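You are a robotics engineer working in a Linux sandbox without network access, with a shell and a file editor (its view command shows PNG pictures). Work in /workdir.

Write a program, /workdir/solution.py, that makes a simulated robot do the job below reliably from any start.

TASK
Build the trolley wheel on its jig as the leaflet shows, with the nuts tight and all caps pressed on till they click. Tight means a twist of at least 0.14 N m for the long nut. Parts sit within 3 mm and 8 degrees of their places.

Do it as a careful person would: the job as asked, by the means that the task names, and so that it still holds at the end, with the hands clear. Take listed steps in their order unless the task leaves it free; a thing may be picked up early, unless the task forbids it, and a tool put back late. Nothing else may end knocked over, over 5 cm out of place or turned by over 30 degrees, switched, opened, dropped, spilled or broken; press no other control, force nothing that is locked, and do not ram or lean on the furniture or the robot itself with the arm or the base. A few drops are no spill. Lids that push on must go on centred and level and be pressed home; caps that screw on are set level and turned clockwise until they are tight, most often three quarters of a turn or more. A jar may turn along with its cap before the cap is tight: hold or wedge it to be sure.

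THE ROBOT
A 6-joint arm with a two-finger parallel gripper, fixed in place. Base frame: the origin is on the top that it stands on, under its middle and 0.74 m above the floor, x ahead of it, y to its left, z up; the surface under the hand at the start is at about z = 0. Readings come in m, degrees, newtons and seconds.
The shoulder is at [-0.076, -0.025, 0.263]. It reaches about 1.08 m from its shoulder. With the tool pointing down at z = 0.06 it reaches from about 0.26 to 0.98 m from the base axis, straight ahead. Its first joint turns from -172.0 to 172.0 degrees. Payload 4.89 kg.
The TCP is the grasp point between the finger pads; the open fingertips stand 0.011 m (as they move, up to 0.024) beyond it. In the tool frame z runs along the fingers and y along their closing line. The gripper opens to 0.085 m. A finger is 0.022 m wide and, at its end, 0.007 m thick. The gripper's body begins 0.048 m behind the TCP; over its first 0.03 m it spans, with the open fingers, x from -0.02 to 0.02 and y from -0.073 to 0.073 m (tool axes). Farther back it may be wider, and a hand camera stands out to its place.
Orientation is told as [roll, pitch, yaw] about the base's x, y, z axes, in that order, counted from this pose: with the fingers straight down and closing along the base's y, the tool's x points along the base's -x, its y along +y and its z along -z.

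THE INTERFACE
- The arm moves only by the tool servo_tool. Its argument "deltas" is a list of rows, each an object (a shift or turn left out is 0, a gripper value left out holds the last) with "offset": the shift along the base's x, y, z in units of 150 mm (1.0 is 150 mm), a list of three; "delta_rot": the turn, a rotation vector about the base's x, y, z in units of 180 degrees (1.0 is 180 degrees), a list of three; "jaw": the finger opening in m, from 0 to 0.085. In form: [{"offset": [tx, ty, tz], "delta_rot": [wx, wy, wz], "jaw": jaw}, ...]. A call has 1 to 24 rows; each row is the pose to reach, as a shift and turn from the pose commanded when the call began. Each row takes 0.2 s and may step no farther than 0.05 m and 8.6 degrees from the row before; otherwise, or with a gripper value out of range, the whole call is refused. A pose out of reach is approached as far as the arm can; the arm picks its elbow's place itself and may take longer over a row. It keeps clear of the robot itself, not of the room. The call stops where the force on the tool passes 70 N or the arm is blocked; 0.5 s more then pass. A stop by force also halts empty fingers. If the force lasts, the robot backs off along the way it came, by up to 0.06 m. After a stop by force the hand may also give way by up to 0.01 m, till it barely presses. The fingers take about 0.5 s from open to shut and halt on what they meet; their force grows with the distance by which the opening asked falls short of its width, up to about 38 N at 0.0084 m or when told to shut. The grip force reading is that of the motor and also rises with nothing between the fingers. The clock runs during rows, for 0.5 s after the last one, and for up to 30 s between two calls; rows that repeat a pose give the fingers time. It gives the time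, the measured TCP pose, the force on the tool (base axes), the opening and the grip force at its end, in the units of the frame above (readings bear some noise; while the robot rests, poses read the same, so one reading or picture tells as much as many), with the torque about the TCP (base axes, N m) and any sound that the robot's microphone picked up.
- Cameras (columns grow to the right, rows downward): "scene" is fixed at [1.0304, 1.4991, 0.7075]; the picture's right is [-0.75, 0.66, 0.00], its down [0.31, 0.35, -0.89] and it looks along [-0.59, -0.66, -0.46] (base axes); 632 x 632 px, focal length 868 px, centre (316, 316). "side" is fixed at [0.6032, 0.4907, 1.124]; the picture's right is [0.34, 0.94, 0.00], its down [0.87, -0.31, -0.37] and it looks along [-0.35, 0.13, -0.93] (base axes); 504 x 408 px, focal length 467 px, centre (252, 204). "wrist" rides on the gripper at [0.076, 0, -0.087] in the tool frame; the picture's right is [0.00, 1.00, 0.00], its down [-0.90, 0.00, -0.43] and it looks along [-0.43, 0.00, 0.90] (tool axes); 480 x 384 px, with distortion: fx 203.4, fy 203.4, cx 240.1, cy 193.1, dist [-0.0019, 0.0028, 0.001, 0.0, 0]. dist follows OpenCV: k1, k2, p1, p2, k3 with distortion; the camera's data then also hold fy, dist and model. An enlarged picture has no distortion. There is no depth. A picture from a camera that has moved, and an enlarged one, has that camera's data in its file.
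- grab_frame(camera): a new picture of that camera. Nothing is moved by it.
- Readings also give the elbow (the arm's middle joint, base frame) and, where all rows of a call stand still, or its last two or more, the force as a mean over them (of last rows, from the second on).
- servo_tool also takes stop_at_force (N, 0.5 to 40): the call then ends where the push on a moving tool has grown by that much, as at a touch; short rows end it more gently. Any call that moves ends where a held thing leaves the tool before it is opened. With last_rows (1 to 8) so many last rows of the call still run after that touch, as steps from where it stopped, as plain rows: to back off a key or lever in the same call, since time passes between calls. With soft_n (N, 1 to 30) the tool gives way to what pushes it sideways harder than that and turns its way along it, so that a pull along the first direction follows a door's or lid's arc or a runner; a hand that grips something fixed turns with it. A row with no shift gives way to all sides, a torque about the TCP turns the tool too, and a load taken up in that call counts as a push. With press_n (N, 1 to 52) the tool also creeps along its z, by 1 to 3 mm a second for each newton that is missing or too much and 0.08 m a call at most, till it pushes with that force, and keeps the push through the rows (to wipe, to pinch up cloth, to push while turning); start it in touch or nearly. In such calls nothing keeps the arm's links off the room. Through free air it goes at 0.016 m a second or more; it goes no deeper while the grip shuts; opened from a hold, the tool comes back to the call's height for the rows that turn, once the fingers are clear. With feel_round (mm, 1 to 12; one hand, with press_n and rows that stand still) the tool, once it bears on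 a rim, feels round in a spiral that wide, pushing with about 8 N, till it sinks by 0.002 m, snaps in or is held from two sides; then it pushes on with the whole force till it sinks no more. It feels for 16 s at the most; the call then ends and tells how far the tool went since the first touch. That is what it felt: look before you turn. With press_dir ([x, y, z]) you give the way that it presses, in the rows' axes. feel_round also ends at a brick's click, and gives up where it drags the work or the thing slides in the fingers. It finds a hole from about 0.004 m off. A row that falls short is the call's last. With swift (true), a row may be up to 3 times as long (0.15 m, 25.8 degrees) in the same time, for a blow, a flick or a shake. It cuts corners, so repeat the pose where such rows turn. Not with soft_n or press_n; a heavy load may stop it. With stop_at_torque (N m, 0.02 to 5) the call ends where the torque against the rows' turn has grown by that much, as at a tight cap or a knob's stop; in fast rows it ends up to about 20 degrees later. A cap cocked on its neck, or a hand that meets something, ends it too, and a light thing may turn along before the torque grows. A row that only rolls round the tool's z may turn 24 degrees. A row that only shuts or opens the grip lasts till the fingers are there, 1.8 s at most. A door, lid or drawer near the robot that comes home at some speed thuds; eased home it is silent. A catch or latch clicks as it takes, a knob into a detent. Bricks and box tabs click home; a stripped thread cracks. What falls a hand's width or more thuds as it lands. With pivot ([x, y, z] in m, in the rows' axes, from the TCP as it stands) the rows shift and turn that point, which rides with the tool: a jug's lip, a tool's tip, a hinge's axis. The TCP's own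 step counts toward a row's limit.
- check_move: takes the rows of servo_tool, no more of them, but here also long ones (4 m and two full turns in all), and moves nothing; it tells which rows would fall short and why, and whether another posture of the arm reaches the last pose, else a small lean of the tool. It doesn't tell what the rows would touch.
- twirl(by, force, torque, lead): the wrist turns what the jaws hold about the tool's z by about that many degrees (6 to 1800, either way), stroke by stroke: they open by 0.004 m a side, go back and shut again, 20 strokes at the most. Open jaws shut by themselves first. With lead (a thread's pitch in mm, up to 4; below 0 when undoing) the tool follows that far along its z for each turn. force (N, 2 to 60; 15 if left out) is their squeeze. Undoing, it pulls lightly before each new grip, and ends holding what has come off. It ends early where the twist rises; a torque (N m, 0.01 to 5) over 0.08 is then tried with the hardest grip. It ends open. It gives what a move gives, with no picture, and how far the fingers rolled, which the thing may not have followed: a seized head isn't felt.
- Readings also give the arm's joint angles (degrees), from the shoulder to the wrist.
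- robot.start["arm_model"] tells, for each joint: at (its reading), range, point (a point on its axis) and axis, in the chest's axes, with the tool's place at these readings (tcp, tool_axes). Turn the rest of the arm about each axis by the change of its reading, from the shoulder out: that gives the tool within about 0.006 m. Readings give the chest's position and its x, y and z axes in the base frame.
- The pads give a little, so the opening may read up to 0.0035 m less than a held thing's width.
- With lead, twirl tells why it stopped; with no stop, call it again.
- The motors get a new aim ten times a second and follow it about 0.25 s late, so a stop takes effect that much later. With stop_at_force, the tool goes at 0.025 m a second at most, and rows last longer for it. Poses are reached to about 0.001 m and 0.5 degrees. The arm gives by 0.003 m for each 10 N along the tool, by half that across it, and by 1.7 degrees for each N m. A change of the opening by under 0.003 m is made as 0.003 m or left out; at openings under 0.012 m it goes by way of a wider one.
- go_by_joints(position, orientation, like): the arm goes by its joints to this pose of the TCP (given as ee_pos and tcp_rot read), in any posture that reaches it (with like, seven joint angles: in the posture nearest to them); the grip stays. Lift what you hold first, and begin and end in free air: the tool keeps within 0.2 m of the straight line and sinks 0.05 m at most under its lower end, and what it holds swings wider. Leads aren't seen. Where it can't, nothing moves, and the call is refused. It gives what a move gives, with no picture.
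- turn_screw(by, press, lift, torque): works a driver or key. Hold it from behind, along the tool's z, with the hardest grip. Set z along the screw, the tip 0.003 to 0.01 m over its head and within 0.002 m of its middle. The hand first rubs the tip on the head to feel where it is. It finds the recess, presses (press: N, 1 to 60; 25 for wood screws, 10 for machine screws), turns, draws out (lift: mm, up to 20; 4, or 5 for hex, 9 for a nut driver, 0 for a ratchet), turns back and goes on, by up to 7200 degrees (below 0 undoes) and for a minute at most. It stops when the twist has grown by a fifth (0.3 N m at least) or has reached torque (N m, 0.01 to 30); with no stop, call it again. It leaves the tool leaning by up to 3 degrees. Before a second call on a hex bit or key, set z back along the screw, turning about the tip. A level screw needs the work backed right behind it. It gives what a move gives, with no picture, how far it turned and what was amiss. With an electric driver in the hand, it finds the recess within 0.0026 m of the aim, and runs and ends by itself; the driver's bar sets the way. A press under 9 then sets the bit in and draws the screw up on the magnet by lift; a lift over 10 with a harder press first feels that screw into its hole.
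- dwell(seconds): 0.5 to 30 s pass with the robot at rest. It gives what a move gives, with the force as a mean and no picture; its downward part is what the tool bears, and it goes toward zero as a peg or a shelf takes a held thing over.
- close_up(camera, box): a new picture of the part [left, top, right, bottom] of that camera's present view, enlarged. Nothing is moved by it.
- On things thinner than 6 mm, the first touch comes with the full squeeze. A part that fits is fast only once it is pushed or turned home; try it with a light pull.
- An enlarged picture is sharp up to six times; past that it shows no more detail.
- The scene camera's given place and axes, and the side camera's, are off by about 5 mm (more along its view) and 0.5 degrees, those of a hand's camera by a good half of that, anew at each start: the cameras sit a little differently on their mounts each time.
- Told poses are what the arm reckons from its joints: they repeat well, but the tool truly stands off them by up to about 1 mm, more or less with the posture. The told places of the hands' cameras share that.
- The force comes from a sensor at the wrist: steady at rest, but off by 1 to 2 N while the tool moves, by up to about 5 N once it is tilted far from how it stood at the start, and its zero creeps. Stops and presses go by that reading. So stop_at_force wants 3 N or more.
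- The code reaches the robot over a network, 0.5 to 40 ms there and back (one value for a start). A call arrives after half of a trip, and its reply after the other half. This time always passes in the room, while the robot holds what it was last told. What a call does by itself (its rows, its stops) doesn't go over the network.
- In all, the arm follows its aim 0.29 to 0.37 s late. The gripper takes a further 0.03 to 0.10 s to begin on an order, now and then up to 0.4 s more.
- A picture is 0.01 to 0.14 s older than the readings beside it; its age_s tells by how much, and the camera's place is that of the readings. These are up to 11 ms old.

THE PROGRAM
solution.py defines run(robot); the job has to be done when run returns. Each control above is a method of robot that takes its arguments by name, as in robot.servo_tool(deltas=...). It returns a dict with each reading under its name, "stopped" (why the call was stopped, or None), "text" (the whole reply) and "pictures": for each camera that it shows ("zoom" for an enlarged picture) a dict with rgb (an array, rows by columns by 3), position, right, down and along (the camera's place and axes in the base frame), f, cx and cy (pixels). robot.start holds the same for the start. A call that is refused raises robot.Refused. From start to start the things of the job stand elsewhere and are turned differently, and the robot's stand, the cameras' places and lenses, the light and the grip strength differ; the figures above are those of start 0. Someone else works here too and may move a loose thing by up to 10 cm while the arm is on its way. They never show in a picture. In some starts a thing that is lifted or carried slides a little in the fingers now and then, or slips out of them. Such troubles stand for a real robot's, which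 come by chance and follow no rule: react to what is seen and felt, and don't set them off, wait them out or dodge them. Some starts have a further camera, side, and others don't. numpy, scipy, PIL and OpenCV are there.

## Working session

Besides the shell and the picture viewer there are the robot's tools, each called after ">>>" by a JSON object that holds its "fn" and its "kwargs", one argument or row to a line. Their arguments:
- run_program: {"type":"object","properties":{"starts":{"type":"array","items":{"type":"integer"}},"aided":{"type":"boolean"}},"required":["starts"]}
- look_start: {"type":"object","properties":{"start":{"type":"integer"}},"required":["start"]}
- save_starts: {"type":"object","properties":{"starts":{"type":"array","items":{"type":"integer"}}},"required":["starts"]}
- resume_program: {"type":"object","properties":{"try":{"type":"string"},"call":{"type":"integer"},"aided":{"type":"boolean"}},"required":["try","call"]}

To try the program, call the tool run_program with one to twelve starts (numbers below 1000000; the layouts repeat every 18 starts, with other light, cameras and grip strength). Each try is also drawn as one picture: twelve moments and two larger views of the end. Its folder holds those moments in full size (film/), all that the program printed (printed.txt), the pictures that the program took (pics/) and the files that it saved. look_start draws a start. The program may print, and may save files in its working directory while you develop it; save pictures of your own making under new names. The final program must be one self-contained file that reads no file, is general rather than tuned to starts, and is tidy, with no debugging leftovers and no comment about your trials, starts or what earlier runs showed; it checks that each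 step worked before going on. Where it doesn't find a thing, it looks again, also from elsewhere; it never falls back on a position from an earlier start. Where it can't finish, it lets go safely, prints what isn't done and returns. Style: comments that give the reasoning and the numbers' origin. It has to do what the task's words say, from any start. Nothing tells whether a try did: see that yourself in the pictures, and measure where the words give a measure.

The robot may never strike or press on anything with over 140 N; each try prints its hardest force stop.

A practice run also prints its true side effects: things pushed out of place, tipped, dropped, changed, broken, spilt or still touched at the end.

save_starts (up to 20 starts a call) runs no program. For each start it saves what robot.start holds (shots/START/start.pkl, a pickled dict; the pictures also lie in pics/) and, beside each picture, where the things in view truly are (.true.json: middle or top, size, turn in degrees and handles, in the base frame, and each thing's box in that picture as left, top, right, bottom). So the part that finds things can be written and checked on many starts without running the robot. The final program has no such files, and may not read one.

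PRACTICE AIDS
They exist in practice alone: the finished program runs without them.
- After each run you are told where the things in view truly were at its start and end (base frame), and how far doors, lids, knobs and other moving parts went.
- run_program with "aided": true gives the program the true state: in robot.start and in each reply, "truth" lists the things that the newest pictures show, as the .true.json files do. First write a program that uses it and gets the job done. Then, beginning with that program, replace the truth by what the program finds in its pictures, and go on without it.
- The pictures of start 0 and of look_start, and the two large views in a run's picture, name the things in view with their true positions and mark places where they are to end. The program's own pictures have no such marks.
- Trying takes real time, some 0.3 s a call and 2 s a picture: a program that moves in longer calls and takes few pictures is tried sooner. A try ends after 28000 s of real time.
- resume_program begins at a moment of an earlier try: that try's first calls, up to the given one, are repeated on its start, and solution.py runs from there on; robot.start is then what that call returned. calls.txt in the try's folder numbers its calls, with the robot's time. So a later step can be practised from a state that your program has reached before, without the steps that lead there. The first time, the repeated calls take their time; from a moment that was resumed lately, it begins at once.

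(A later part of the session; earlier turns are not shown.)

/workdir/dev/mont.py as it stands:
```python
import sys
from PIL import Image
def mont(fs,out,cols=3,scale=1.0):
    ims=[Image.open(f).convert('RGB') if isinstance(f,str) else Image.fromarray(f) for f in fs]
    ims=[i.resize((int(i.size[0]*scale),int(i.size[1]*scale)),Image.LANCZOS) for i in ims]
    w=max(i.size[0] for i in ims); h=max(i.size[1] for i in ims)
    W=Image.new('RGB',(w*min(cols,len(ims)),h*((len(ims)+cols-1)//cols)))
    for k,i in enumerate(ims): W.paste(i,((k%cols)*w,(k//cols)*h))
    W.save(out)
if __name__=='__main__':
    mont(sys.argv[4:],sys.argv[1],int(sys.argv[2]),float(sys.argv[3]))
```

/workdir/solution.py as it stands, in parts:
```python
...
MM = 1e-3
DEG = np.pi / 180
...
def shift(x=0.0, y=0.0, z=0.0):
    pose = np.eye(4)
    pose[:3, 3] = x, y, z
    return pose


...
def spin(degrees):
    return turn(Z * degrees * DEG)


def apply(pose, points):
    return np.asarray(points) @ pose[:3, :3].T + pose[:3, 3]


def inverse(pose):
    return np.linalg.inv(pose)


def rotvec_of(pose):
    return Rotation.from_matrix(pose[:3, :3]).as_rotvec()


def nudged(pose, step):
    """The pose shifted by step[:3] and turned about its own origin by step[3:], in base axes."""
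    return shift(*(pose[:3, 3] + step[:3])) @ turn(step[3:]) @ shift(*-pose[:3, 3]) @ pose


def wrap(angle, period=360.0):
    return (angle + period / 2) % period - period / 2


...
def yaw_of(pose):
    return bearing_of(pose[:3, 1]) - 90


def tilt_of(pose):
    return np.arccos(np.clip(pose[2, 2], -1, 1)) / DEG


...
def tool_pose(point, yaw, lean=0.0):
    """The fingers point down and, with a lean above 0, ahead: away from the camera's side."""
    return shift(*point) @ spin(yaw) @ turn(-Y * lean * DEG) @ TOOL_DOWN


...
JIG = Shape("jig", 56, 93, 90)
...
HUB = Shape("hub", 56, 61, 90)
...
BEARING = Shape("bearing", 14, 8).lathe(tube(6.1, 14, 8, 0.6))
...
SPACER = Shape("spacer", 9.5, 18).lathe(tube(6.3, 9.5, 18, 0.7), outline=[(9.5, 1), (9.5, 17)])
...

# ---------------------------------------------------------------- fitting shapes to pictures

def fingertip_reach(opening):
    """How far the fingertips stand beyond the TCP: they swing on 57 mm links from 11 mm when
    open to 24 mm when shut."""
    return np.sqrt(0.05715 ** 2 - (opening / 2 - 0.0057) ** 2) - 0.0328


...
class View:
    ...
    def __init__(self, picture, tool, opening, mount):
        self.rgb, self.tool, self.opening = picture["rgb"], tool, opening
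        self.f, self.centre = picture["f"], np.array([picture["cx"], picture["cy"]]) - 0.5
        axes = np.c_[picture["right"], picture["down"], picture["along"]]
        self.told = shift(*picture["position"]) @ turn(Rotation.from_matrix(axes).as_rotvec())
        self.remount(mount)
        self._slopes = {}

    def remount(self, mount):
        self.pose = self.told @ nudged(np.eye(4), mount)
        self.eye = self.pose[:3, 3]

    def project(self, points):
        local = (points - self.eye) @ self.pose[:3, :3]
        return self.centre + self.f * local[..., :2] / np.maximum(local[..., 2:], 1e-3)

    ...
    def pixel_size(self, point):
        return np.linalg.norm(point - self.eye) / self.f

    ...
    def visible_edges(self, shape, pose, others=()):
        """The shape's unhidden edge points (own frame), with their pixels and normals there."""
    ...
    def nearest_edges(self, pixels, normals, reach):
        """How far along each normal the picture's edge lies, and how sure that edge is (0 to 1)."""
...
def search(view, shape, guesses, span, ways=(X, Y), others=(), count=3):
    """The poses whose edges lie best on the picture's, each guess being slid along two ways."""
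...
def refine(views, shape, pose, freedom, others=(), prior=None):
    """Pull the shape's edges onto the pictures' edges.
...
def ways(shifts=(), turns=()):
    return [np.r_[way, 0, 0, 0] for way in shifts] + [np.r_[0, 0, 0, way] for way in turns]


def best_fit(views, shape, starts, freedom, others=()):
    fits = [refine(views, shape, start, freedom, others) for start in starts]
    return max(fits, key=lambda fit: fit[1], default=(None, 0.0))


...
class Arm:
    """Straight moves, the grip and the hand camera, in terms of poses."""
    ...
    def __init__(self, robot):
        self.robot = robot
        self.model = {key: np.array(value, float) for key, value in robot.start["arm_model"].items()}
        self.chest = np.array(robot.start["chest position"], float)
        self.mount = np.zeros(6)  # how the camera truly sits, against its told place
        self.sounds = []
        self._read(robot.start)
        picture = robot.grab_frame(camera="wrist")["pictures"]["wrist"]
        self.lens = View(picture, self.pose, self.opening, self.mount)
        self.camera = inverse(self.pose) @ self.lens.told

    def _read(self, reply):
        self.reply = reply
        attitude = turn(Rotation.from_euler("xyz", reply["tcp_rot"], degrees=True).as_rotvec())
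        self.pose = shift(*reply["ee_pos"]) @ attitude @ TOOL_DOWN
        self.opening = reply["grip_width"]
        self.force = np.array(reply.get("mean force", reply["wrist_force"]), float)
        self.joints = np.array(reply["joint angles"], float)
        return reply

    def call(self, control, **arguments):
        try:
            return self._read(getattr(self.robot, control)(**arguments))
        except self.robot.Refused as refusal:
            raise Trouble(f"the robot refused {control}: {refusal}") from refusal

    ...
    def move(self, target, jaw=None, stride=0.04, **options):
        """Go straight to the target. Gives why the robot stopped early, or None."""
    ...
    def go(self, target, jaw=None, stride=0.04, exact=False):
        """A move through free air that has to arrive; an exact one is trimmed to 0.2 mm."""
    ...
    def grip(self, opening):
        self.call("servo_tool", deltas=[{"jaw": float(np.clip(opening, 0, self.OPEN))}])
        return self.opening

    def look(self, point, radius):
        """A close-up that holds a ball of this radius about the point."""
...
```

View /workdir/tmp/a.png

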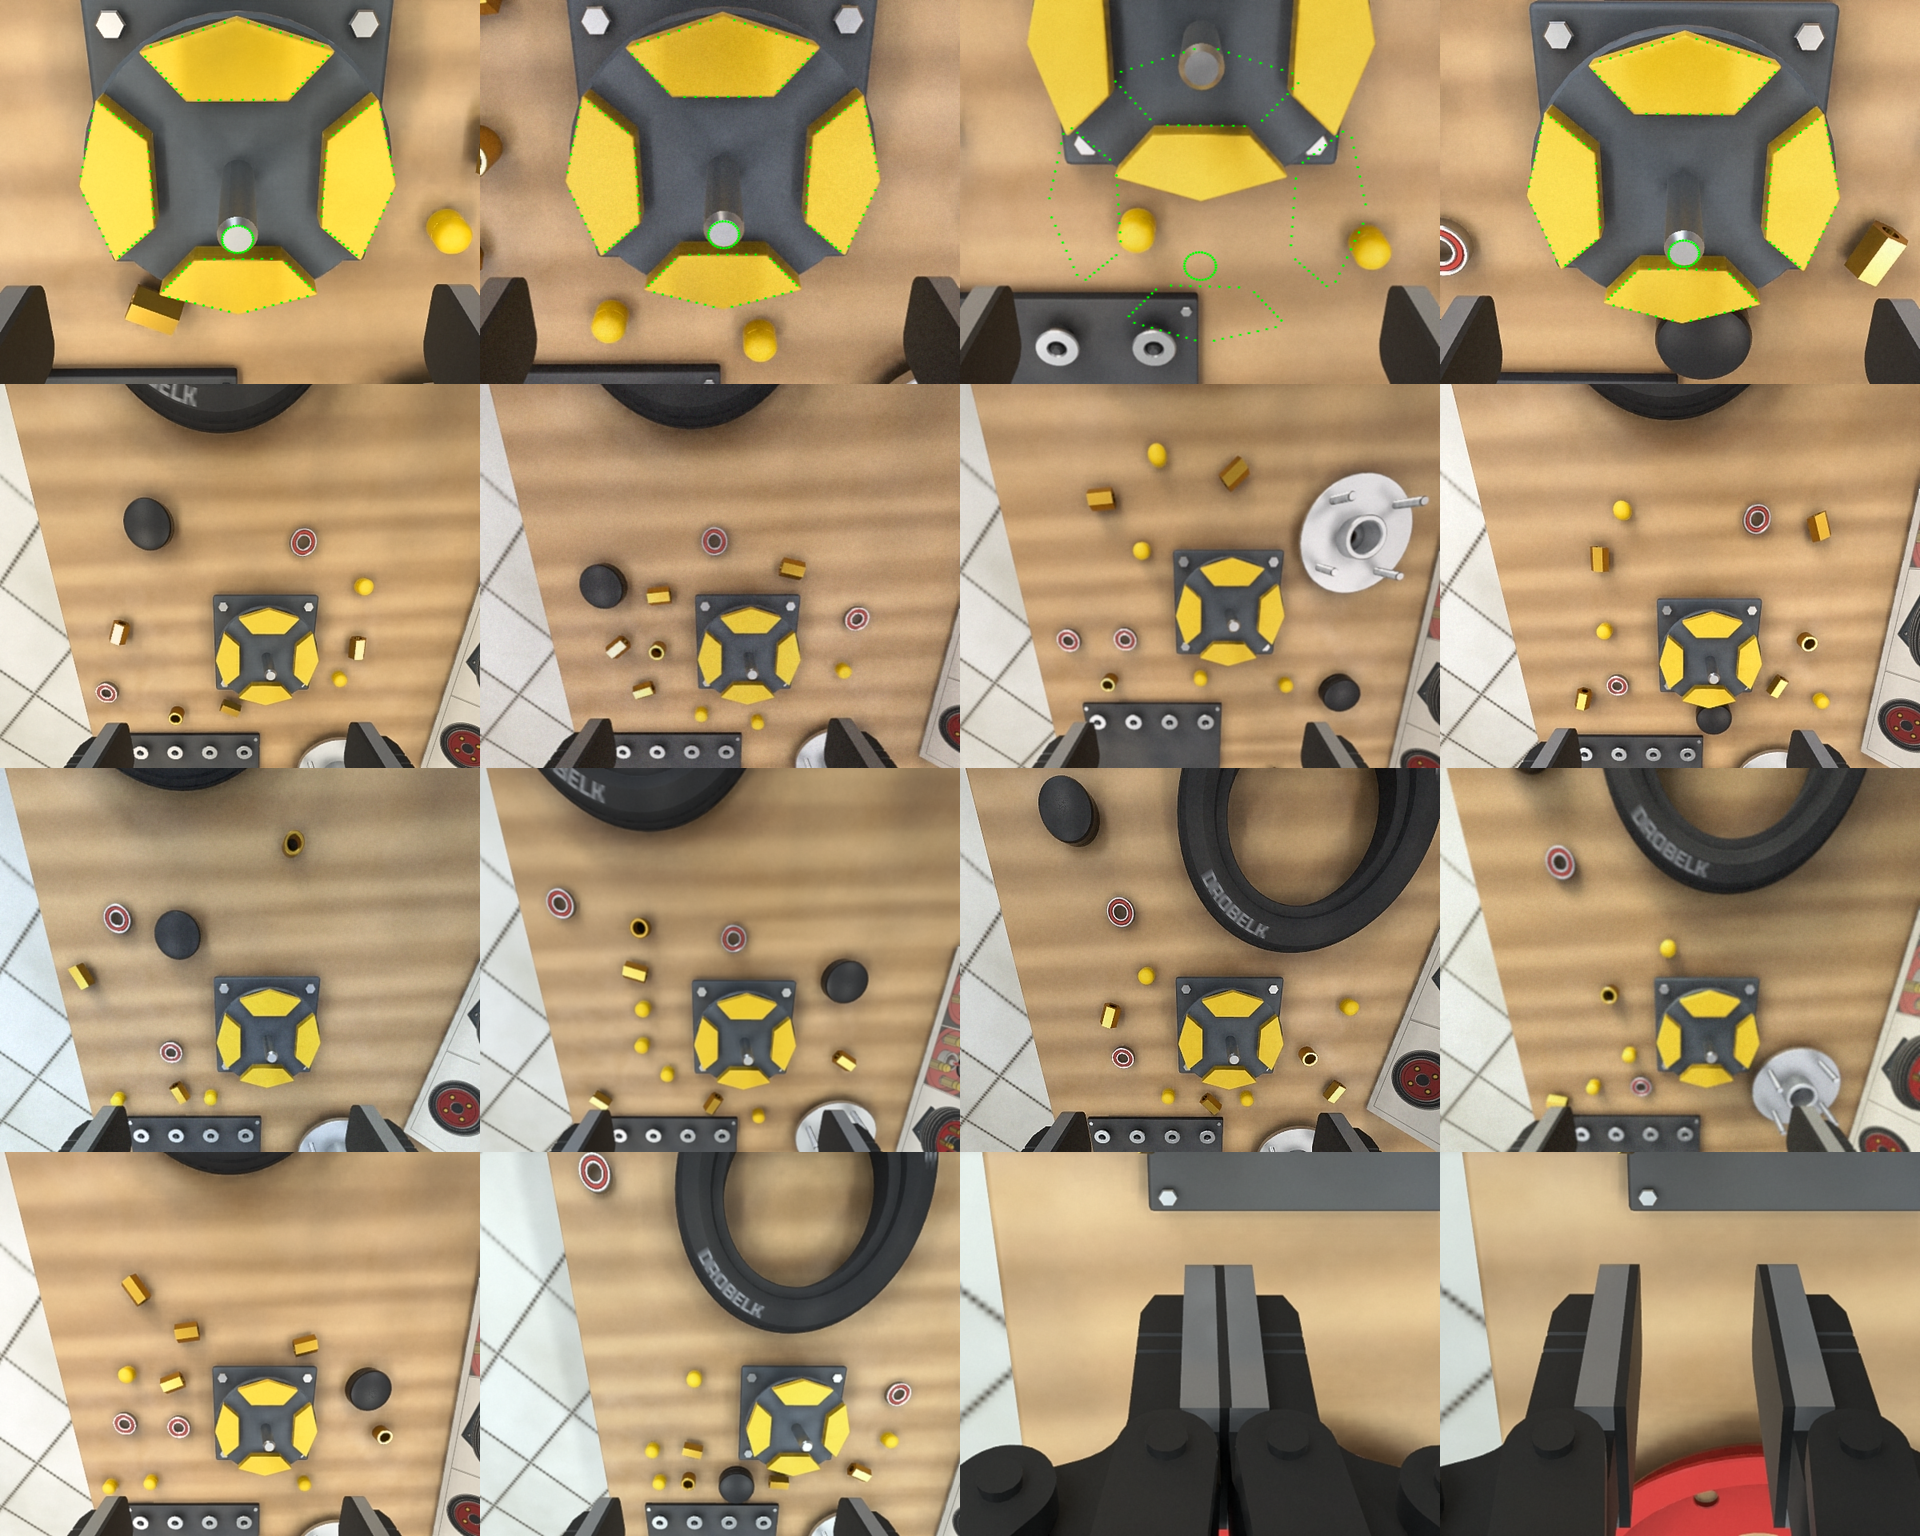

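```bash
cd /workdir; cat > dev/hooks.py <<'EOF'


# ================= DEV HOOKS (not in the final file)
import pickle, os
_LOG=[]; _N=[0]
def _pack(v): return dict(rgb=v.rgb,f=v.f,cx=v.centre[0]+.5,cy=v.centre[1]+.5,position=v.told[:3,3],right=v.told[:3,0],down=v.told[:3,1],along=v.told[:3,2])
def show(view,shape=None,pose=None,tag='',others=()):
    im=view.rgb.copy()
    if pose is not None:
        _,px,_=view.visible_edges(shape,pose,others)
        for u,v in px: cv2.circle(im,(int(round(u*16)),int(round(v*16))),8,(0,255,0),-1,cv2.LINE_AA,4)
    cv2.putText(im,f'{_N[0]} {tag}',(4,14),0,0.5,(0,0,0),3); cv2.putText(im,f'{_N[0]} {tag}',(4,14),0,0.5,(255,255,255),1)
    cv2.imwrite(f'v{_N[0]:03d}.jpg',im[...,::-1]); _N[0]+=1
def fmt(p): return f'{np.round(p[:3,3]*1e3,2).tolist()} yaw {yaw_of(p):.1f} tilt {tilt_of(p):.1f}'
def say(a,tag=''):
    r=a.reply
    extra=[l for l in r['text'].split('\n') if l.split(':')[0] not in ('clock','ee_pos','tcp_rot','wrist_force','moment','grip_width','finger_force','joint angles','elbow','chest position','chest axes','mean force',"joints allow a turn about the tool's z of")]
    print(f"[{tag}] n={a.robot._n if False else ''} t={r['clock']} p={r['ee_pos']} rot={r['tcp_rot']} F={r['wrist_force']} M={r['moment']} w={r['grip_width']} g={r['finger_force']}",extra)
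def side(robot,P,half,cam='scene',tag=''):
    p=robot.grab_frame(camera=cam)['pictures'][cam] if cam not in _CAM else _CAM[cam]
    _CAM[cam]=p
    c=np.array([p['right'],p['down'],p['along']])@(np.array(P)-p['position']); u,v=p['cx']+p['f']*c[0]/c[2],p['cy']+p['f']*c[1]/c[2]; h=max(p['f']*half/c[2],20)
    H,W=p['rgb'].shape[:2]; u=np.clip(u,h,W-h); v=np.clip(v,h,H-h)
    im=robot.close_up(camera=cam,box=[float(u-h),float(v-h),float(u+h),float(v+h)])['pictures']['zoom']['rgb']
    im=cv2.resize(im,(int(384*im.shape[1]/im.shape[0]),384),interpolation=cv2.INTER_AREA)
    cv2.putText(im,f'{_N[0]} {tag}',(4,14),0,0.5,(0,0,0),3); cv2.putText(im,f'{_N[0]} {tag}',(4,14),0,0.5,(255,255,255),1)
    cv2.imwrite(f'v{_N[0]:03d}.jpg',im[...,::-1]); _N[0]+=1
_CAM={}
EOF
cat > dev/x_common.py <<'EOF'
def calib(a,jig):
    views=[]; c=jig[:3,3]
    for yaw,z,b in ((90,0.14,0),(90,0.24,0.06),(180,0.14,0.05),(180,0.24,0),(0,0.14,0),(0,0.24,0.06),(-90,0.14,0.05),(-90,0.24,0)):
        a.go(tool_pose(c+[0,0,z]+apply(spin(yaw),[b,0,0]),yaw)); views.append(a.look(c+[0,0,0.06],0.065))
    x=np.zeros(9)
    def put(x):
        for v in views: v.remount(x[:6])
        return nudged(jig,np.r_[x[6],x[7],0,0,0,x[8]])
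    seen=[refine([v],JIG,search(v,JIG,[jig],0.012)[0],ways([X*.01,Y*.01,Z*.01],[Z*.03]))[0] for v in views]
    for it in range(3):
        obs=[]
        for v,p in zip(views,seen):
            pts,px,n=v.visible_edges(JIG,p); gap,sure=v.nearest_edges(px,n,2); obs.append((pts,px+gap[:,None]*n,n,sure))
        def res(x):
            p=put(x)
            return np.concatenate([((v.project(apply(p,pts))-e)*n).sum(1)*s*v.pixel_size(p[:3,3])/MM for v,(pts,e,n,s) in zip(views,obs)])
        x=least_squares(res,x,loss='soft_l1',f_scale=0.15,x_scale=1e-3).x; p=put(x)
        seen=[refine([v],JIG,p,ways([X*.01,Y*.01],[Z*.03]))[0] for v in views]
    a.mount=x[:6]; print('mount',x[:6].tolist(),fmt(p))
    return p
def loc(a,shape,guess,span=0.006,yaws=(0,),zs=0.0,tag='',others=()):
    v=a.look(apply(guess,[0,0,shape.height/2]),max(shape.radius,shape.height/2)*1.1+span)
    st=search(v,shape,[nudged(guess,np.r_[0,0,0,0,0,y*DEG]) for y in yaws],span,others=others)
    p,m=best_fit([v],shape,st,ways([X*.01,Y*.01]+([Z*zs] if zs else []),[Z*.1] if shape.symmetry else []),others)
    show(v,shape,p,f'{tag} {m:.2f}',others); print('loc',tag,shape.name,fmt(p),round(m,2))
    return p
def inhand(a,shape,rel,tag='',slack=1):
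    g=a.pose@rel; tx,ty,tz=a.pose[:3,:3].T
    v=a.look(apply(g,[0,0,shape.height/2]),max(shape.radius,shape.height/2)*1.15+0.003)
    st=search(v,shape,[g],0.003*slack,(tx,ty))+[g]
    p,m=best_fit([v],shape,st,ways([tx*.003,ty*.002,tz*.002],[tx*.05,ty*.05]+([tz*.05] if shape.symmetry else [])))
    new=inverse(a.pose)@p
    show(v,shape,p,f'held {tag} {m:.2f}'); print('held',tag,shape.name,'d',np.round((new-rel)[:3,3]*1e3,2),'rot',np.round(rotvec_of(new@inverse(rel))/DEG,2),round(m,2))
    return new
def tipat(xy,z,w,yaw): return tool_pose([xy[0],xy[1],z+fingertip_reach(w)],yaw)
def up(a,z=0.2): 
    p=a.pose.copy(); p[2,3]=z; a.go(p)
def over(a,T,z=0.2,jaw=None):
    up(a,max(z,a.pose[2,3])); p=T.copy(); p[2,3]=z; a.go(p,jaw)
def pick(a,part,T,w_open,shape,tag=''):
    over(a,T,0.15,w_open); a.go(shift(0,0,0.025)@T,exact=True); s=a.move(T,stop_at_force=8); a.go(T,exact=True) if not s else print('STOP',s)
    a.grip(0); say(a,'grip '+tag); rel=inverse(a.pose)@part
    a.go(shift(0,0,0.03)@T,stride=0.01); up(a); say(a,'lift '+tag)
    return inhand(a,shape,rel,tag)
EOF
cat > dev/exp4.py <<'EOF'
def run(robot):
    a=Arm(robot); up(a,0.38); a.go(tool_pose([0.2,0.5,0.38],0))
    jig=calib(a,shift(.2,.5,0)@spin(45)); J=jig[:3,3]
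    # touch the pin top with shut fingers
    a.go(tool_pose(J+[0,0,0.13],90),jaw=0,exact=True); a.grip(0)
    a.move(tool_pose(J+[0,0,0.11],90),stop_at_force=4,stride=0.002); say(a,'pin touch'); a.call('dwell',seconds=0.5); say(a,'pin touch')
    up(a); a.go(tool_pose([0.12,0.606,0.13],180),jaw=0.085)
    hub=loc(a,HUB,shift(0.097,0.606,0),yaws=range(0,90,5))
    y=yaw_of(hub)+45; y=135+wrap(y-135,90)
    rel=pick(a,hub,tipat(hub[:3,3],0.022,0.04,y),0.056,HUB,'hub')
    side(robot,a.pose[:3,3]-[0,0,0.02],0.08)
    tgt=shift(0,0,0.044)@jig; tgt=min((tgt@spin(90*k) for k in range(4)),key=lambda t:abs(wrap(yaw_of(t@inverse(rel))-90)))
    T=tgt@inverse(rel); over(a,T,0.2); a.go(shift(0,0,0.055)@T,exact=True); side(robot,J+[0,0,0.09],0.08)
    s=a.move(shift(0,0,-0.015)@T,stop_at_force=8); say(a,'hub down'); print(fmt(a.pose@rel)); side(robot,J+[0,0,0.06],0.08)
    a.grip(0.052); up(a,0.17); a.go(tool_pose(J+[0,0.02,0.15],90),jaw=0.085)
    hub=loc(a,HUB,tgt,zs=0.005,tag='on jig')
    for name,shape,xy,tip in (('b1',BEARING,(0.082,0.458),0.003),('sp',SPACER,(0.395,0.354),0.008),('b2',BEARING,(0.347,0.583),0.003)):
        over(a,tool_pose([xy[0],xy[1]+0.02,0.08],90),0.18,0.06); a.go(tool_pose([xy[0],xy[1]+0.02,0.08],90))
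        p=loc(a,shape,shift(*xy,0)); w=2*shape.radius
        rel=pick(a,p,tipat(p[:3,3],tip,w,180 if name=='b1' else 90),w+0.012,shape,name)
        tgt=shift(J[0],J[1],0.097)@spin(yaw_of(a.pose@rel)-yaw_of(a.pose)+90)
        T=tool_pose([0,0,0],90); T=shift(*(tgt[:3,3]-(T@rel)[:3,3]))@T
        over(a,T,0.18); a.go(T,exact=True); inhand(a,shape,rel,'above')
        s=a.move(shift(0,0,-0.025)@T,stop_at_force=5); say(a,name+' down'); print(fmt(a.pose@rel)); side(robot,J+[0,0,0.08],0.04)
        a.grip(w+0.008); say(a,'open'); up(a,0.16); a.go(tool_pose(J+[0,0.076,0.14],90),jaw=0.06)
        show(a.look(J+[0,0,0.08],0.025),tag='after '+name); 
        a.go(tool_pose(J+[0,0.03,0.14],90)); show(a.look(J+[0,0,0.08],0.025),tag='after '+name)
    hub=loc(a,HUB,hub,zs=0.005,tag='on jig')
    print(hub.tolist(),jig.tolist())
EOF
cat src/*.py dev/hooks.py dev/x_common.py dev/exp4.py > solution.py; python3 -c "import solution"
```

```text
(no output)
```

>>> {"fn": "run_program", "kwargs": {
  "starts": [7]
}}

```text
start 7: the program ran to its end; ended at 175 s after 164 calls; force stops 0; side effects: none; picture: runs/007_start7/film.png
truly, at the start (base frame, m): studded hub middle [0.097, 0.606, 0.031], turned 168.0 degrees; sealed bearing middle [0.082, 0.458, 0.004], turned 37.0 degrees; sealed bearing middle [0.347, 0.583, 0.004], turned -163.0 degrees; spacer tube middle [0.395, 0.354, 0.009], turned 157.0 degrees; rim half middle [0.128, 0.915, 0.009], turned 101.0 degrees; rim half middle [0.336, 0.933, 0.009], turned 116.0 degrees; solid tyre middle [0.119, 0.233, 0.025], turned 91.0 degrees; flat washer middle [0.367, 0.653, 0.019], turned 90.0 degrees; flat washer middle [0.319, 0.653, 0.019], turned 90.0 degrees; flat washer middle [0.271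, 0.653, 0.019], turned 90.0 degrees; flat washer middle [0.223, 0.653, 0.019], turned 90.0 degrees; long nut middle [0.339, 0.786, 0.009], turned -83.0 degrees; stud cap middle [0.147, 0.717, 0.009], turned -82.0 degrees; long nut middle [0.317, 0.349, 0.009], turned -19.0 degrees; stud cap middle [0.276, 0.577, 0.009], turned -153.0 degrees; long nut middle [0.345, 0.453, 0.009], turned -91.0 degrees
truly, at the end (base frame, m): studded hub middle [0.2, 0.5, 0.077], turned 90.0 degrees; sealed bearing middle [0.2, 0.5, 0.068], turned -53.0 degrees; sealed bearing middle [0.2, 0.5, 0.094], turned -165.0 degrees; spacer tube middle [0.2, 0.5, 0.081], turned 157.0 degrees; rim half middle [0.128, 0.915, 0.009], turned 101.0 degrees; rim half middle [0.336, 0.933, 0.009], turned 116.0 degrees; solid tyre middle [0.119, 0.233, 0.025], turned 91.0 degrees; flat washer middle [0.367, 0.653, 0.019], turned 90.0 degrees; flat washer middle [0.319, 0.653, 0.019], turned 90.0 degrees; flat washer middle [0.271, 0.653, 0.019], turned 90.0 degrees; flat washer middle [0.223, 0.653, 0.019], turned 90.0 degrees; long nut middle [0.339, 0.786, 0.009], turned -83.0 degrees; stud cap middle [0.147, 0.717, 0.009], turned -82.0 degrees; long nut middle [0.317, 0.349, 0.009], turned -19.0 degrees; stud cap middle [0.276, 0.577, 0.009], turned -153.0 degrees; long nut middle [0.345, 0.453, 0.009], turned -91.0 degrees
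h as was asked; the commanded pose now lies on the row's line, as far along as the tool got"]
[199.99, 500.42, 86.3] yaw -89.7 tilt 0.5
[open] n= t=106.8 p=[0.2, 0.5009, 0.1143] rot=[-0.1, 0.3, 90.0] F=[0.4, 1.0, 0.1] M=[-0.15, 0.05, 0.0] w=0.0365 g=0.0 []
loc  spacer [395.51, 354.24, 0.0] yaw 0.0 tilt 0.0 0.92
[grip sp] n= t=127.4 p=[0.3955, 0.354, 0.0321] rot=[0.4, 0.0, 90.0] F=[1.0, 0.4, -0.1] M=[-0.04, 0.14, 0.01] w=0.0188 g=40.7 []
[lift sp] n= t=130.4 p=[0.3953, 0.3542, 0.2005] rot=[0.0, 0.1, 90.0] F=[0.7, 0.3, -1.4] M=[-0.03, 0.14, 0.0] w=0.0188 g=41.0 []
held sp spacer d [-0.37  0.05  0.4 ] rot [0.02 0.12 0.  ] 0.91
held above spacer d [-0.09  0.3   0.53] rot [-0.14  0.03 -0.  ] 0.92
[sp down] n= t=138.3 p=[0.1997, 0.4999, 0.1268] rot=[-0.1, -0.2, 90.0] F=[1.0, -0.2, -0.1] M=[0.04, 0.13, 0.02] w=0.0188 g=41.5 ["stopped in row 1: the force on the tool changed by as much as was asked; the commanded pose now lies on the row's line, as far along as the tool got"]
[199.94, 500.62, 94.3] yaw -0.0 tilt 0.5
[open] n= t=139.4 p=[0.1996, 0.4998, 0.1268] rot=[-0.1, -0.2, 90.0] F=[0.8, -0.3, -0.8] M=[0.03, 0.12, 0.03] w=0.0276 g=0.1 []
loc  bearing [347.11, 583.25, 0.0] yaw 0.0 tilt 0.0 0.95
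[grip b2] n= t=159.4 p=[0.3466, 0.5839, 0.027] rot=[-0.1, 0.0, 90.0] F=[0.0, 0.8, -0.9] M=[-0.12, 0.03, 0.0] w=0.0272 g=40.7 []
[lift b2] n= t=162.2 p=[0.3473, 0.5827, 0.1995] rot=[-0.1, 0.0, 90.0] F=[0.0, 0.8, -1.9] M=[-0.11, 0.05, 0.01] w=0.0272 g=40.1 []
held b2 bearing d [-0.31  0.72  0.73] rot [-0.01  0.14 -0.  ] 0.89
held above bearing d [-0.17 -0.29 -1.57] rot [-0.68 -0.42  0.  ] 0.91
[b2 down] n= t=170.2 p=[0.2, 0.4994, 0.1129] rot=[0.2, 0.6, 90.0] F=[0.7, 0.2, -1.8] M=[-0.03, 0.13, 0.01] w=0.0268 g=41.2 ["stopped in row 1: the force on the tool changed by as much as was asked; the commanded pose now lies on the row's line, as far along as the tool got"]
[199.64, 498.76, 85.17] yaw 0.0 tilt 0.8
[open] n= t=171.3 p=[0.1998, 0.4981, 0.1143] rot=[0.2, 0.6, 90.0] F=[0.4, 0.6, -1.1] M=[-0.09, 0.08, 0.01] w=0.0359 g=0.1 []
loc on jig hub [200.09, 499.89, 45.4] yaw -44.9 tilt 0.0 0.87
[[0.7080465315304201, 0.7061657802440877, 0.0, 0.20009178781778877], [-0.7061657802440877, 0.7080465315304203, 0.0, 0.4998948856337913], [0.0, 0.0, 0.9999999999999998, 0.045396591276226125], [0.0, 0.0, 0.0, 1.0]] [[0.7068878228531045, -0.7073256717396861, 0.0, 0.20014131328252663], [0.7073256717396861, 0.7068878228531044, 0.0, 0.5004640885500226], [0.0, 0.0, 1.0, 0.0], [0.0, 0.0, 0.0, 1.0]]
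```

```bash
cd /workdir; cut -c1-215 runs/007_start7/printed.txt | head -19; python3 dev/mont.py tmp/a.png 5 0.8 runs/007_start7/v*.jpg
```

```text
mount [-0.00021049086688739927, -0.0027523661779358796, 0.005761122754907669, -0.003191533710535475, -0.0016904787396352077, -0.007673141066441327] [200.14, 500.46, 0.0] yaw 45.0 tilt 0.0
[pin touch] n= t=38.1 p=[0.2, 0.5004, 0.117] rot=[-0.1, -0.1, 89.9] F=[0.1, 1.4, 0.7] M=[-0.15, 0.01, 0.02] w=0.0 g=29.0 ["stopped in row 9: the force on the tool changed by as much as was asked; the commanded pose 
[pin touch] n= t=39.1 p=[0.2, 0.5003, 0.117] rot=[-0.1, -0.1, 89.9] F=[0.1, 1.0, 0.6] M=[-0.13, 0.02, 0.02] w=0.0 g=29.1 []
loc  hub [97.08, 606.56, 0.0] yaw 32.8 tilt 0.0 0.94
[grip hub] n= t=56.8 p=[0.0967, 0.606, 0.0436] rot=[0.1, -0.4, 168.3] F=[0.4, 1.1, -0.6] M=[-0.13, 0.08, 0.02] w=0.0401 g=40.7 []
[lift hub] n= t=59.8 p=[0.0974, 0.6065, 0.2] rot=[-0.4, 0.1, 167.8] F=[0.4, 0.6, -3.9] M=[-0.09, 0.07, 0.01] w=0.0401 g=40.6 []
held hub hub d [-0.62  0.47  0.76] rot [ 0.02 -0.19  0.06] 0.82
[hub down] n= t=70.6 p=[0.1999, 0.5004, 0.0894] rot=[0.0, -0.1, 90.7] F=[-0.2, -0.5, -0.6] M=[0.03, 0.22, 0.04] w=0.0401 g=40.3 ["stopped in row 2: the force on the tool changed by as much as was asked; the commande
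[200.12, 500.53, 45.04] yaw -44.8 tilt 0.2
loc on jig hub [199.66, 500.36, 45.51] yaw -44.9 tilt 0.0 0.96
loc  bearing [81.99, 457.98, 0.0] yaw 0.0 tilt 0.0 0.99
[grip b1] n= t=93.1 p=[0.0811, 0.4585, 0.0273] rot=[0.1, 0.1, 179.7] F=[0.0, 0.2, -1.4] M=[-0.03, 0.01, 0.01] w=0.0276 g=40.8 []
[lift b1] n= t=95.9 p=[0.0822, 0.4578, 0.2008] rot=[0.1, 0.1, -179.8] F=[0.3, -0.1, -1.0] M=[0.02, 0.05, 0.0] w=0.0276 g=41.3 []
held b1 bearing d [-0.55 -0.41  0.8 ] rot [0.14 0.   0.  ] 0.95
held above bearing d [-0.07  0.2   0.08] rot [-0.15 -0.26 -0.  ] 0.92
[b1 down] n= t=105.3 p=[0.2, 0.5009, 0.1144] rot=[-0.1, 0.4, 90.0] F=[1.3, 2.0, -4.2] M=[-0.11, 0.02, -0.02] w=0.0276 g=40.8 ["stopped in row 1: the force on the tool changed by as much as was asked; the commanded p
[199.99, 500.42, 86.3] yaw -89.7 tilt 0.5
[open] n= t=106.8 p=[0.2, 0.5009, 0.1143] rot=[-0.1, 0.3, 90.0] F=[0.4, 1.0, 0.1] M=[-0.15, 0.05, 0.0] w=0.0365 g=0.0 []
loc  spacer [395.51, 354.24, 0.0] yaw 0.0 tilt 0.0 0.92
```

View /workdir/tmp/a.png

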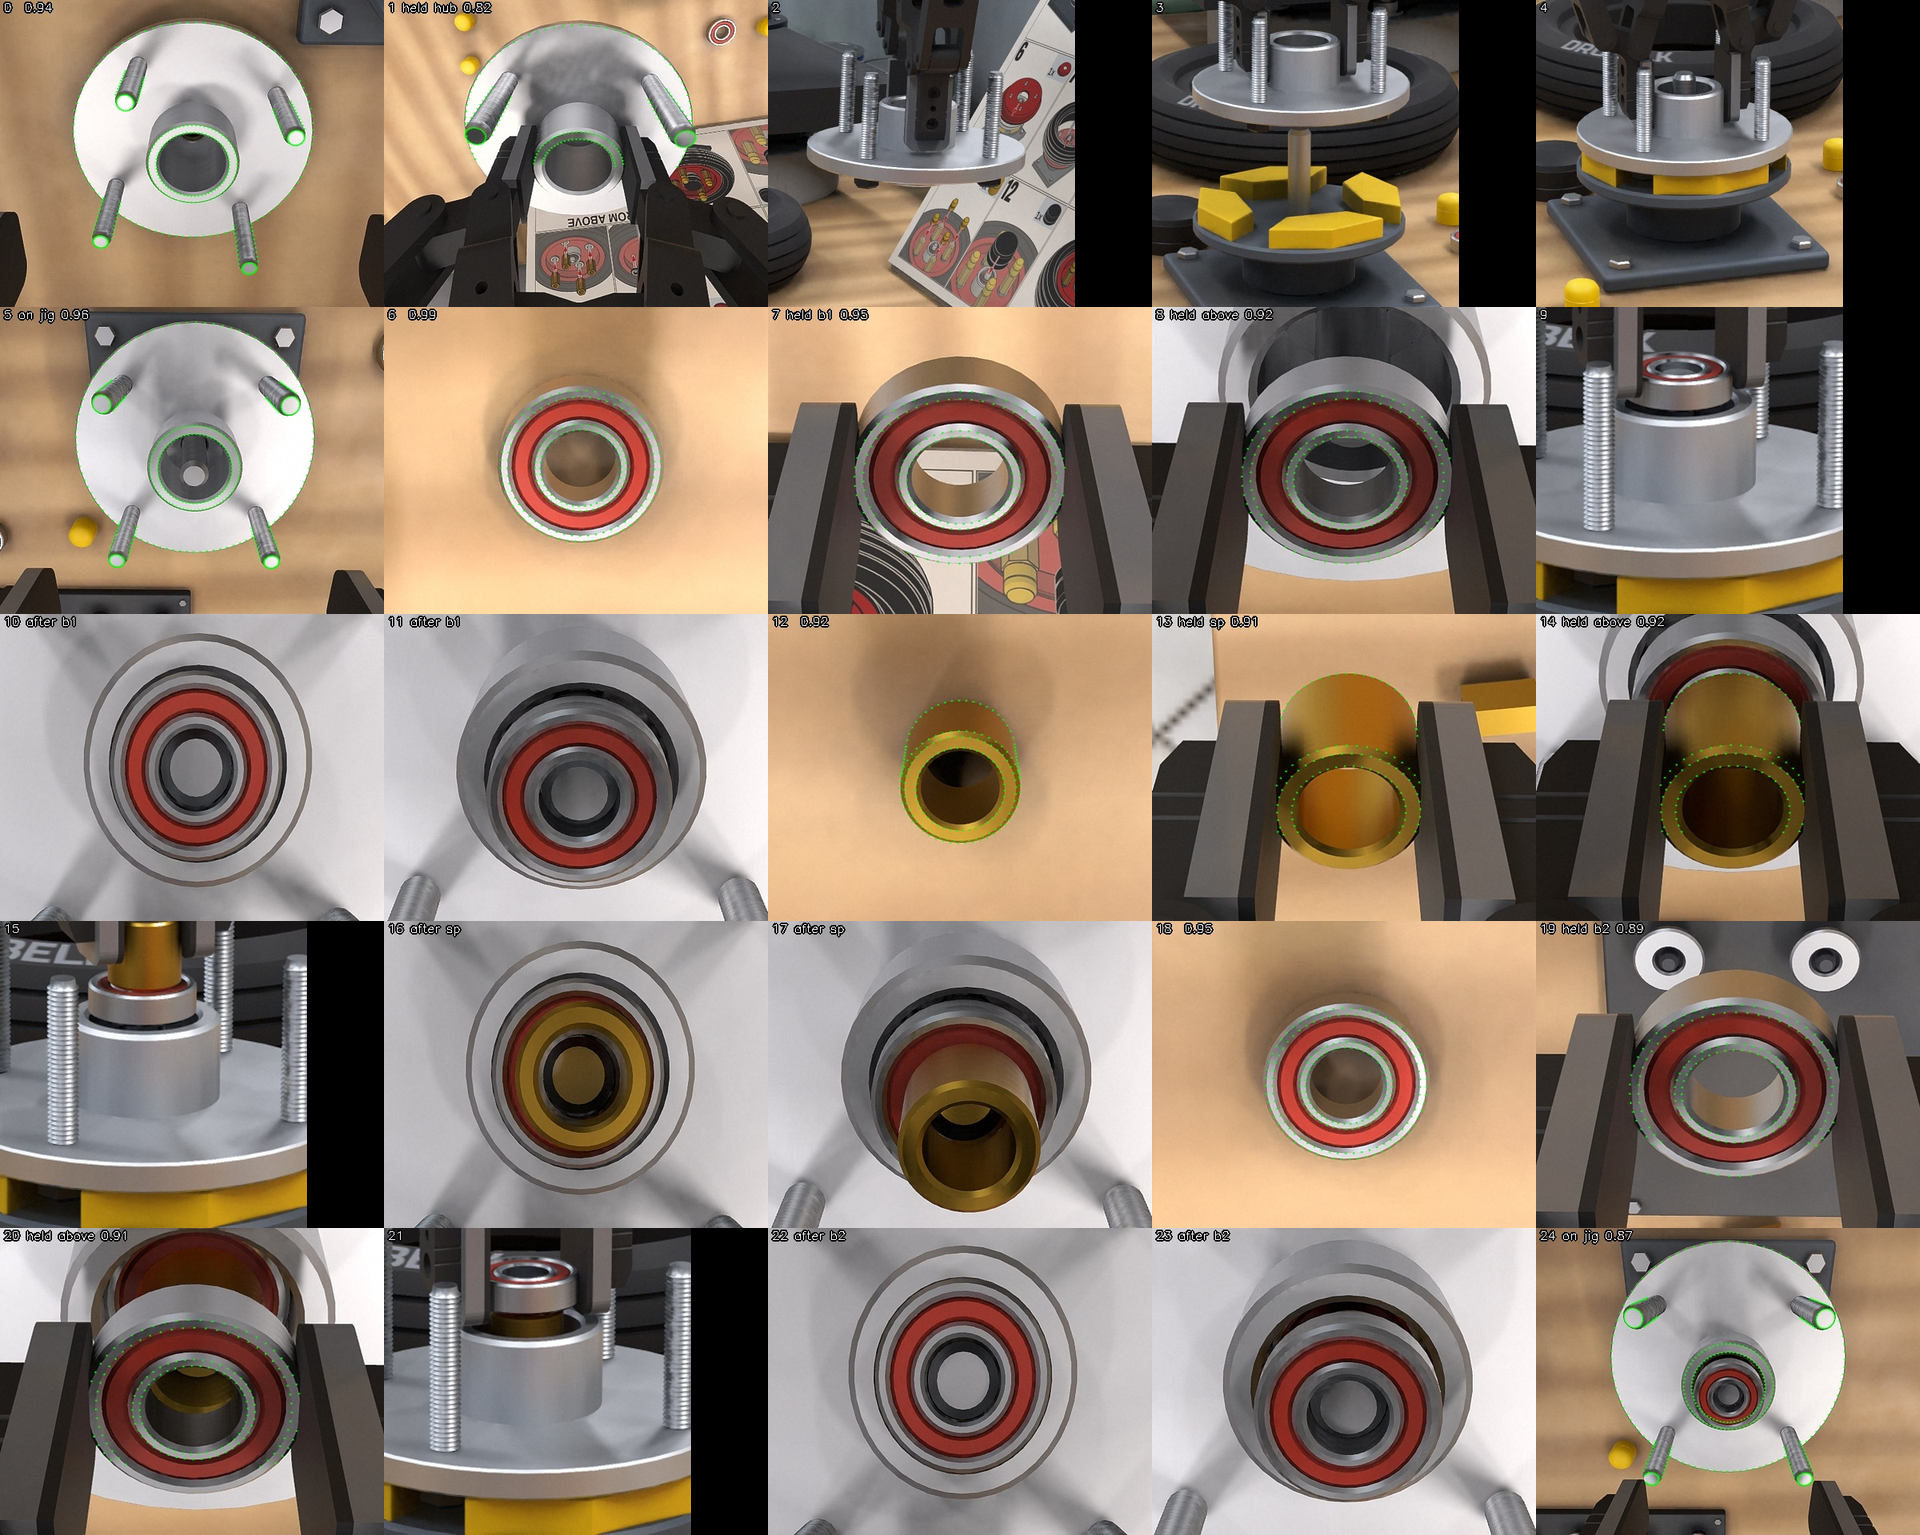

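```bash
cd /workdir; grep -n "" runs/007_start7/calls.txt | sed -n 75,100p | cut -d: -f2 | tr '\n' ';'; cat > dev/hooks2.py <<'EOF'
def fix_start(robot):
    if 'arm_model' not in robot.start:
        robot.start['arm_model']=_MODEL
_MODEL={'at': [100.45, -3.35, 0.0, 109.02, 105.61, 89.97, 100.52], 'range': [[-170.0, 170.0], [-95.0, 112.0], [0.0, 0.0], [2.0, 164.0], [-66.0, 273.0], [-170.0, 170.0], [-175.0, 175.0]], 'point': [[0.06, 0.0, 0.0], [-0.0757, -0.025, 0.0], [-0.0757, -0.025, 0.0], [0.0576, -0.0257, 0.4243], [-0.0108, 0.3455, 0.3185], [-0.1357, 0.3225, 0.3185], [-0.1539, 0.4207, 0.2184]], 'axis': [[0.0, 0.0, 1.0], [-0.9834, -0.1813, 0.0], [0.0, 0.0, 0.0], [-0.9834, -0.1813, 0.0], [0.9834, 0.1813, 0.0], [0.1813, -0.9834, 0.0009], [-0.0003, -0.001, -1.0]], 'slides': [False, False, False, False, False, False, False], 'tcp': [-0.1539, 0.4206, 0.0763], 'tool_axes': [[-1.0, 0.0013, 0.0003], [0.0013, 1.0, -0.001], [-0.0003, -0.001, -1.0]]}
M7=np.array([-0.00021049086688739927, -0.0027523661779358796, 0.005761122754907669, -0.003191533710535475, -0.0016904787396352077, -0.007673141066441327])
def brief(a,tag=''):
    r=a.reply; print(tag,np.round(np.array(r['ee_pos'])*1e3,1).tolist(),r['tcp_rot'],r['wrist_force'],r['stopped'] and r['stopped'][:60])
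EOF
cat > dev/exp5.py <<'EOF'
def run(robot):
    fix_start(robot); a=Arm(robot); a.mount=M7; J=np.array([0.20014,0.50046,0]); say(a,'start')
    up(a,0.15); T=tool_pose(J+[0,0,0.14],90); a.grip(0.015)
    for k in range(5): a.move(T); brief(a,'corr')
    for k in range(3): a.call('servo_tool',deltas=[{'offset':[0,0,0]}]); brief(a,'still')
    for k in range(8): a.call('servo_tool',deltas=[{'offset':[0.0002/0.15,0,0]}]); brief(a,'+0.2x')
    for k in range(8): a.call('servo_tool',deltas=[{'offset':[-0.0002/0.15,0,0]}]); brief(a,'-0.2x')
    for k in range(4): a.call('servo_tool',deltas=[{'offset':[0,0,-0.003/0.15]}]); brief(a,'-3z')
    a.go(tool_pose(J+[0,0,0.120],90),exact=True); brief(a,'exact')
    for k in range(20):
        a.call('servo_tool',deltas=[{'offset':[0,0,-0.001/0.15]}]); brief(a,'push')
        if a.force[2]>35: break
    side(robot,J+[0,0,0.08],0.04)
    up(a,0.14); a.go(tool_pose(J+[0,0.03,0.14],90),jaw=0.06); show(a.look(J+[0,0,0.08],0.025),tag='after')
EOF
cat src/*.py dev/hooks.py dev/hooks2.py dev/x_common.py dev/exp5.py > solution.py; python3 -c "import solution"
```

```text
75 91.1 s servo_tool;76 92.0 s servo_tool;77 93.1 s servo_tool;78 94.4 s servo_tool;79 95.9 s servo_tool;80 95.9 s close_up;81 96.9 s servo_tool;82 100.2 s servo_tool;83 101.2 s servo_tool;84 102.1 s servo_tool;85 103.0 s servo_tool;86 103.9 s servo_tool;87 103.9 s close_up;88 105.3 s servo_tool;89 105.3 s close_up;90 106.8 s servo_tool;91 107.9 s servo_tool;92 109.0 s servo_tool;93 109.0 s close_up;94 110.1 s servo_tool;95 110.1 s close_up;96 111.2 s servo_tool;97 113.3 s servo_tool;98 114.6 s servo_tool;99 114.6 s close_up;100 115.8 s servo_tool;
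```

>>> {"fn": "resume_program", "kwargs": {
  "try": "runs/007_start7",
  "call": 95
}}

```text
start 7: the program ran to its end; ended at 162 s after 61 calls; force stops 0; side effects: none; picture: runs/008_start7/film.png
truly, at the start (base frame, m): studded hub middle [0.097, 0.606, 0.031], turned 168.0 degrees; sealed bearing middle [0.082, 0.458, 0.004], turned 37.0 degrees; sealed bearing middle [0.347, 0.583, 0.004], turned -163.0 degrees; spacer tube middle [0.395, 0.354, 0.009], turned 157.0 degrees; rim half middle [0.128, 0.915, 0.009], turned 101.0 degrees; rim half middle [0.336, 0.933, 0.009], turned 116.0 degrees; solid tyre middle [0.119, 0.233, 0.025], turned 91.0 degrees; flat washer middle [0.367, 0.653, 0.019], turned 90.0 degrees; flat washer middle [0.319, 0.653, 0.019], turned 90.0 degrees; flat washer middle [0.271, 0.653, 0.019], turned 90.0 degrees; flat washer middle [0.223, 0.653, 0.019], turned 90.0 degrees; long nut middle [0.339, 0.786, 0.009], turned -83.0 degrees; stud cap middle [0.147, 0.717, 0.009], turned -82.0 degrees; long nut middle [0.317, 0.349, 0.009], turned -19.0 degrees; stud cap middle [0.276, 0.577, 0.009], turned -153.0 degrees; long nut middle [0.345, 0.453, 0.009], turned -91.0 degrees
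truly, at the end (base frame, m): studded hub middle [0.2, 0.5, 0.077], turned 90.0 degrees; sealed bearing middle [0.2, 0.5, 0.082], turned -52.0 degrees; sealed bearing middle [0.347, 0.583, 0.004], turned -163.0 degrees; spacer tube middle [0.395, 0.354, 0.009], turned 157.0 degrees; rim half middle [0.128, 0.915, 0.009], turned 101.0 degrees; rim half middle [0.336, 0.933, 0.009], turned 116.0 degrees; solid tyre middle [0.119, 0.233, 0.025], turned 91.0 degrees; flat washer middle [0.367, 0.653, 0.019], turned 90.0 degrees; flat washer middle [0.319, 0.653, 0.019], turned 90.0 degrees; flat washer middle [0.271, 0.653, 0.019], turned 90.0 degrees; flat washer middle [0.223, 0.653, 0.019], turned 90.0 degrees; long nut middle [0.339, 0.786, 0.009], turned -83.0 degrees; stud cap middle [0.147, 0.717, 0.009], turned -82.0 degrees; long nut middle [0.317, 0.349, 0.009], turned -19.0 degrees; stud cap middle [0.276, 0.577, 0.009], turned -153.0 degrees; long nut middle [0.345, 0.453, 0.009], turned -91.0 degrees
 -0.1, 90.0] [0.3, 0.5, -1.1] None
+0.2x [200.9, 500.2, 140.0] [-0.2, -0.1, 90.0] [0.4, 0.8, -1.1] None
+0.2x [201.9, 500.6, 140.1] [-0.2, 0.0, 90.0] [0.4, 0.3, -1.4] None
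+0.2x [201.8, 500.7, 140.1] [-0.2, -0.1, 90.0] [0.2, 0.5, -1.2] None
-0.2x [201.9, 500.7, 140.1] [-0.2, -0.1, 90.0] [0.3, 0.5, -1.2] None
-0.2x [201.8, 500.7, 140.1] [-0.2, -0.1, 90.0] [0.3, 0.6, -1.2] None
-0.2x [201.9, 500.7, 140.1] [-0.2, -0.1, 90.0] [0.1, 0.4, -1.2] None
-0.2x [200.9, 501.0, 140.1] [-0.2, -0.1, 90.0] [0.3, 0.4, -1.3] None
-0.2x [200.9, 501.0, 140.1] [-0.2, -0.1, 90.0] [0.8, 0.3, -1.4] None
-0.2x [200.9, 501.0, 140.1] [-0.2, -0.1, 90.0] [0.8, 0.5, -1.3] None
-0.2x [200.9, 501.0, 140.1] [-0.2, -0.1, 90.0] [0.5, 0.4, -1.3] None
-0.2x [200.9, 501.0, 140.1] [-0.2, -0.1, 90.0] [0.5, 0.7, -1.4] None
-3z [200.9, 501.1, 136.8] [-0.2, -0.1, 90.0] [0.1, 0.4, -1.1] None
-3z [200.8, 501.0, 134.7] [-0.2, -0.1, 90.0] [0.0, 0.1, -0.6] None
-3z [200.9, 500.9, 131.2] [-0.2, 0.0, 90.0] [0.2, 0.3, -1.0] None
-3z [200.9, 501.0, 128.2] [-0.2, 0.0, 90.0] [0.1, 0.3, -0.9] None
exact [199.6, 500.3, 119.8] [-0.2, -0.1, 90.0] [0.1, 1.0, -0.7] None
push [199.6, 500.4, 119.4] [-0.2, -0.1, 90.0] [0.4, 1.0, 0.8] None
push [199.6, 500.4, 119.3] [-0.3, 0.0, 90.0] [0.0, 0.4, 2.1] None
push [199.7, 500.4, 119.3] [-0.3, 0.0, 90.0] [-0.2, -0.1, 4.8] None
push [199.7, 500.4, 119.3] [-0.3, 0.0, 90.0] [-0.6, -1.1, 7.3] None
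push [199.8, 500.5, 119.2] [-0.2, 0.0, 90.0] [-0.9, -1.9, 9.6] None
push [199.8, 500.5, 119.2] [-0.2, 0.0, 90.0] [-1.0, -2.5, 12.5] None
push [199.8, 500.5, 119.1] [-0.2, 0.0, 90.0] [-1.3, -3.1, 14.7] None
push [199.9, 500.5, 118.3] [-0.2, 0.0, 90.0] [-1.2, -2.6, 14.7] None
push [200.0, 500.5, 118.3] [-0.2, 0.0, 90.0] [-1.5, -3.1, 17.4] None
push [200.1, 500.4, 117.2] [-0.2, 0.0, 90.0] [-1.1, -3.5, 18.1] None
push [200.2, 500.3, 116.6] [-0.2, 0.0, 90.0] [-1.7, -3.2, 18.7] None
push [200.2, 500.3, 116.5] [-0.3, 0.0, 90.0] [-2.1, -3.6, 20.5] None
push [200.2, 500.3, 116.5] [-0.3, 0.0, 89.9] [-2.6, -4.5, 22.7] None
push [200.2, 500.5, 113.1] [-0.2, 0.0, 90.0] [-1.6, -3.7, 18.1] None
push [200.1, 500.6, 112.3] [-0.2, 0.0, 90.0] [-1.4, -3.9, 18.0] None
push [200.2, 500.3, 110.7] [-0.2, 0.0, 90.0] [-1.7, -3.8, 17.9] None
push [200.3, 500.3, 110.2] [-0.2, 0.0, 90.0] [-1.3, -4.7, 19.8] None
push [200.3, 500.3, 110.2] [-0.1, 0.0, 90.0] [-1.7, -4.9, 21.2] None
push [200.3, 500.3, 110.2] [-0.1, 0.0, 90.0] [-2.0, -5.2, 23.9] None
push [200.4, 500.3, 110.2] [-0.1, 0.0, 90.0] [-2.0, -6.2, 26.3] None
```

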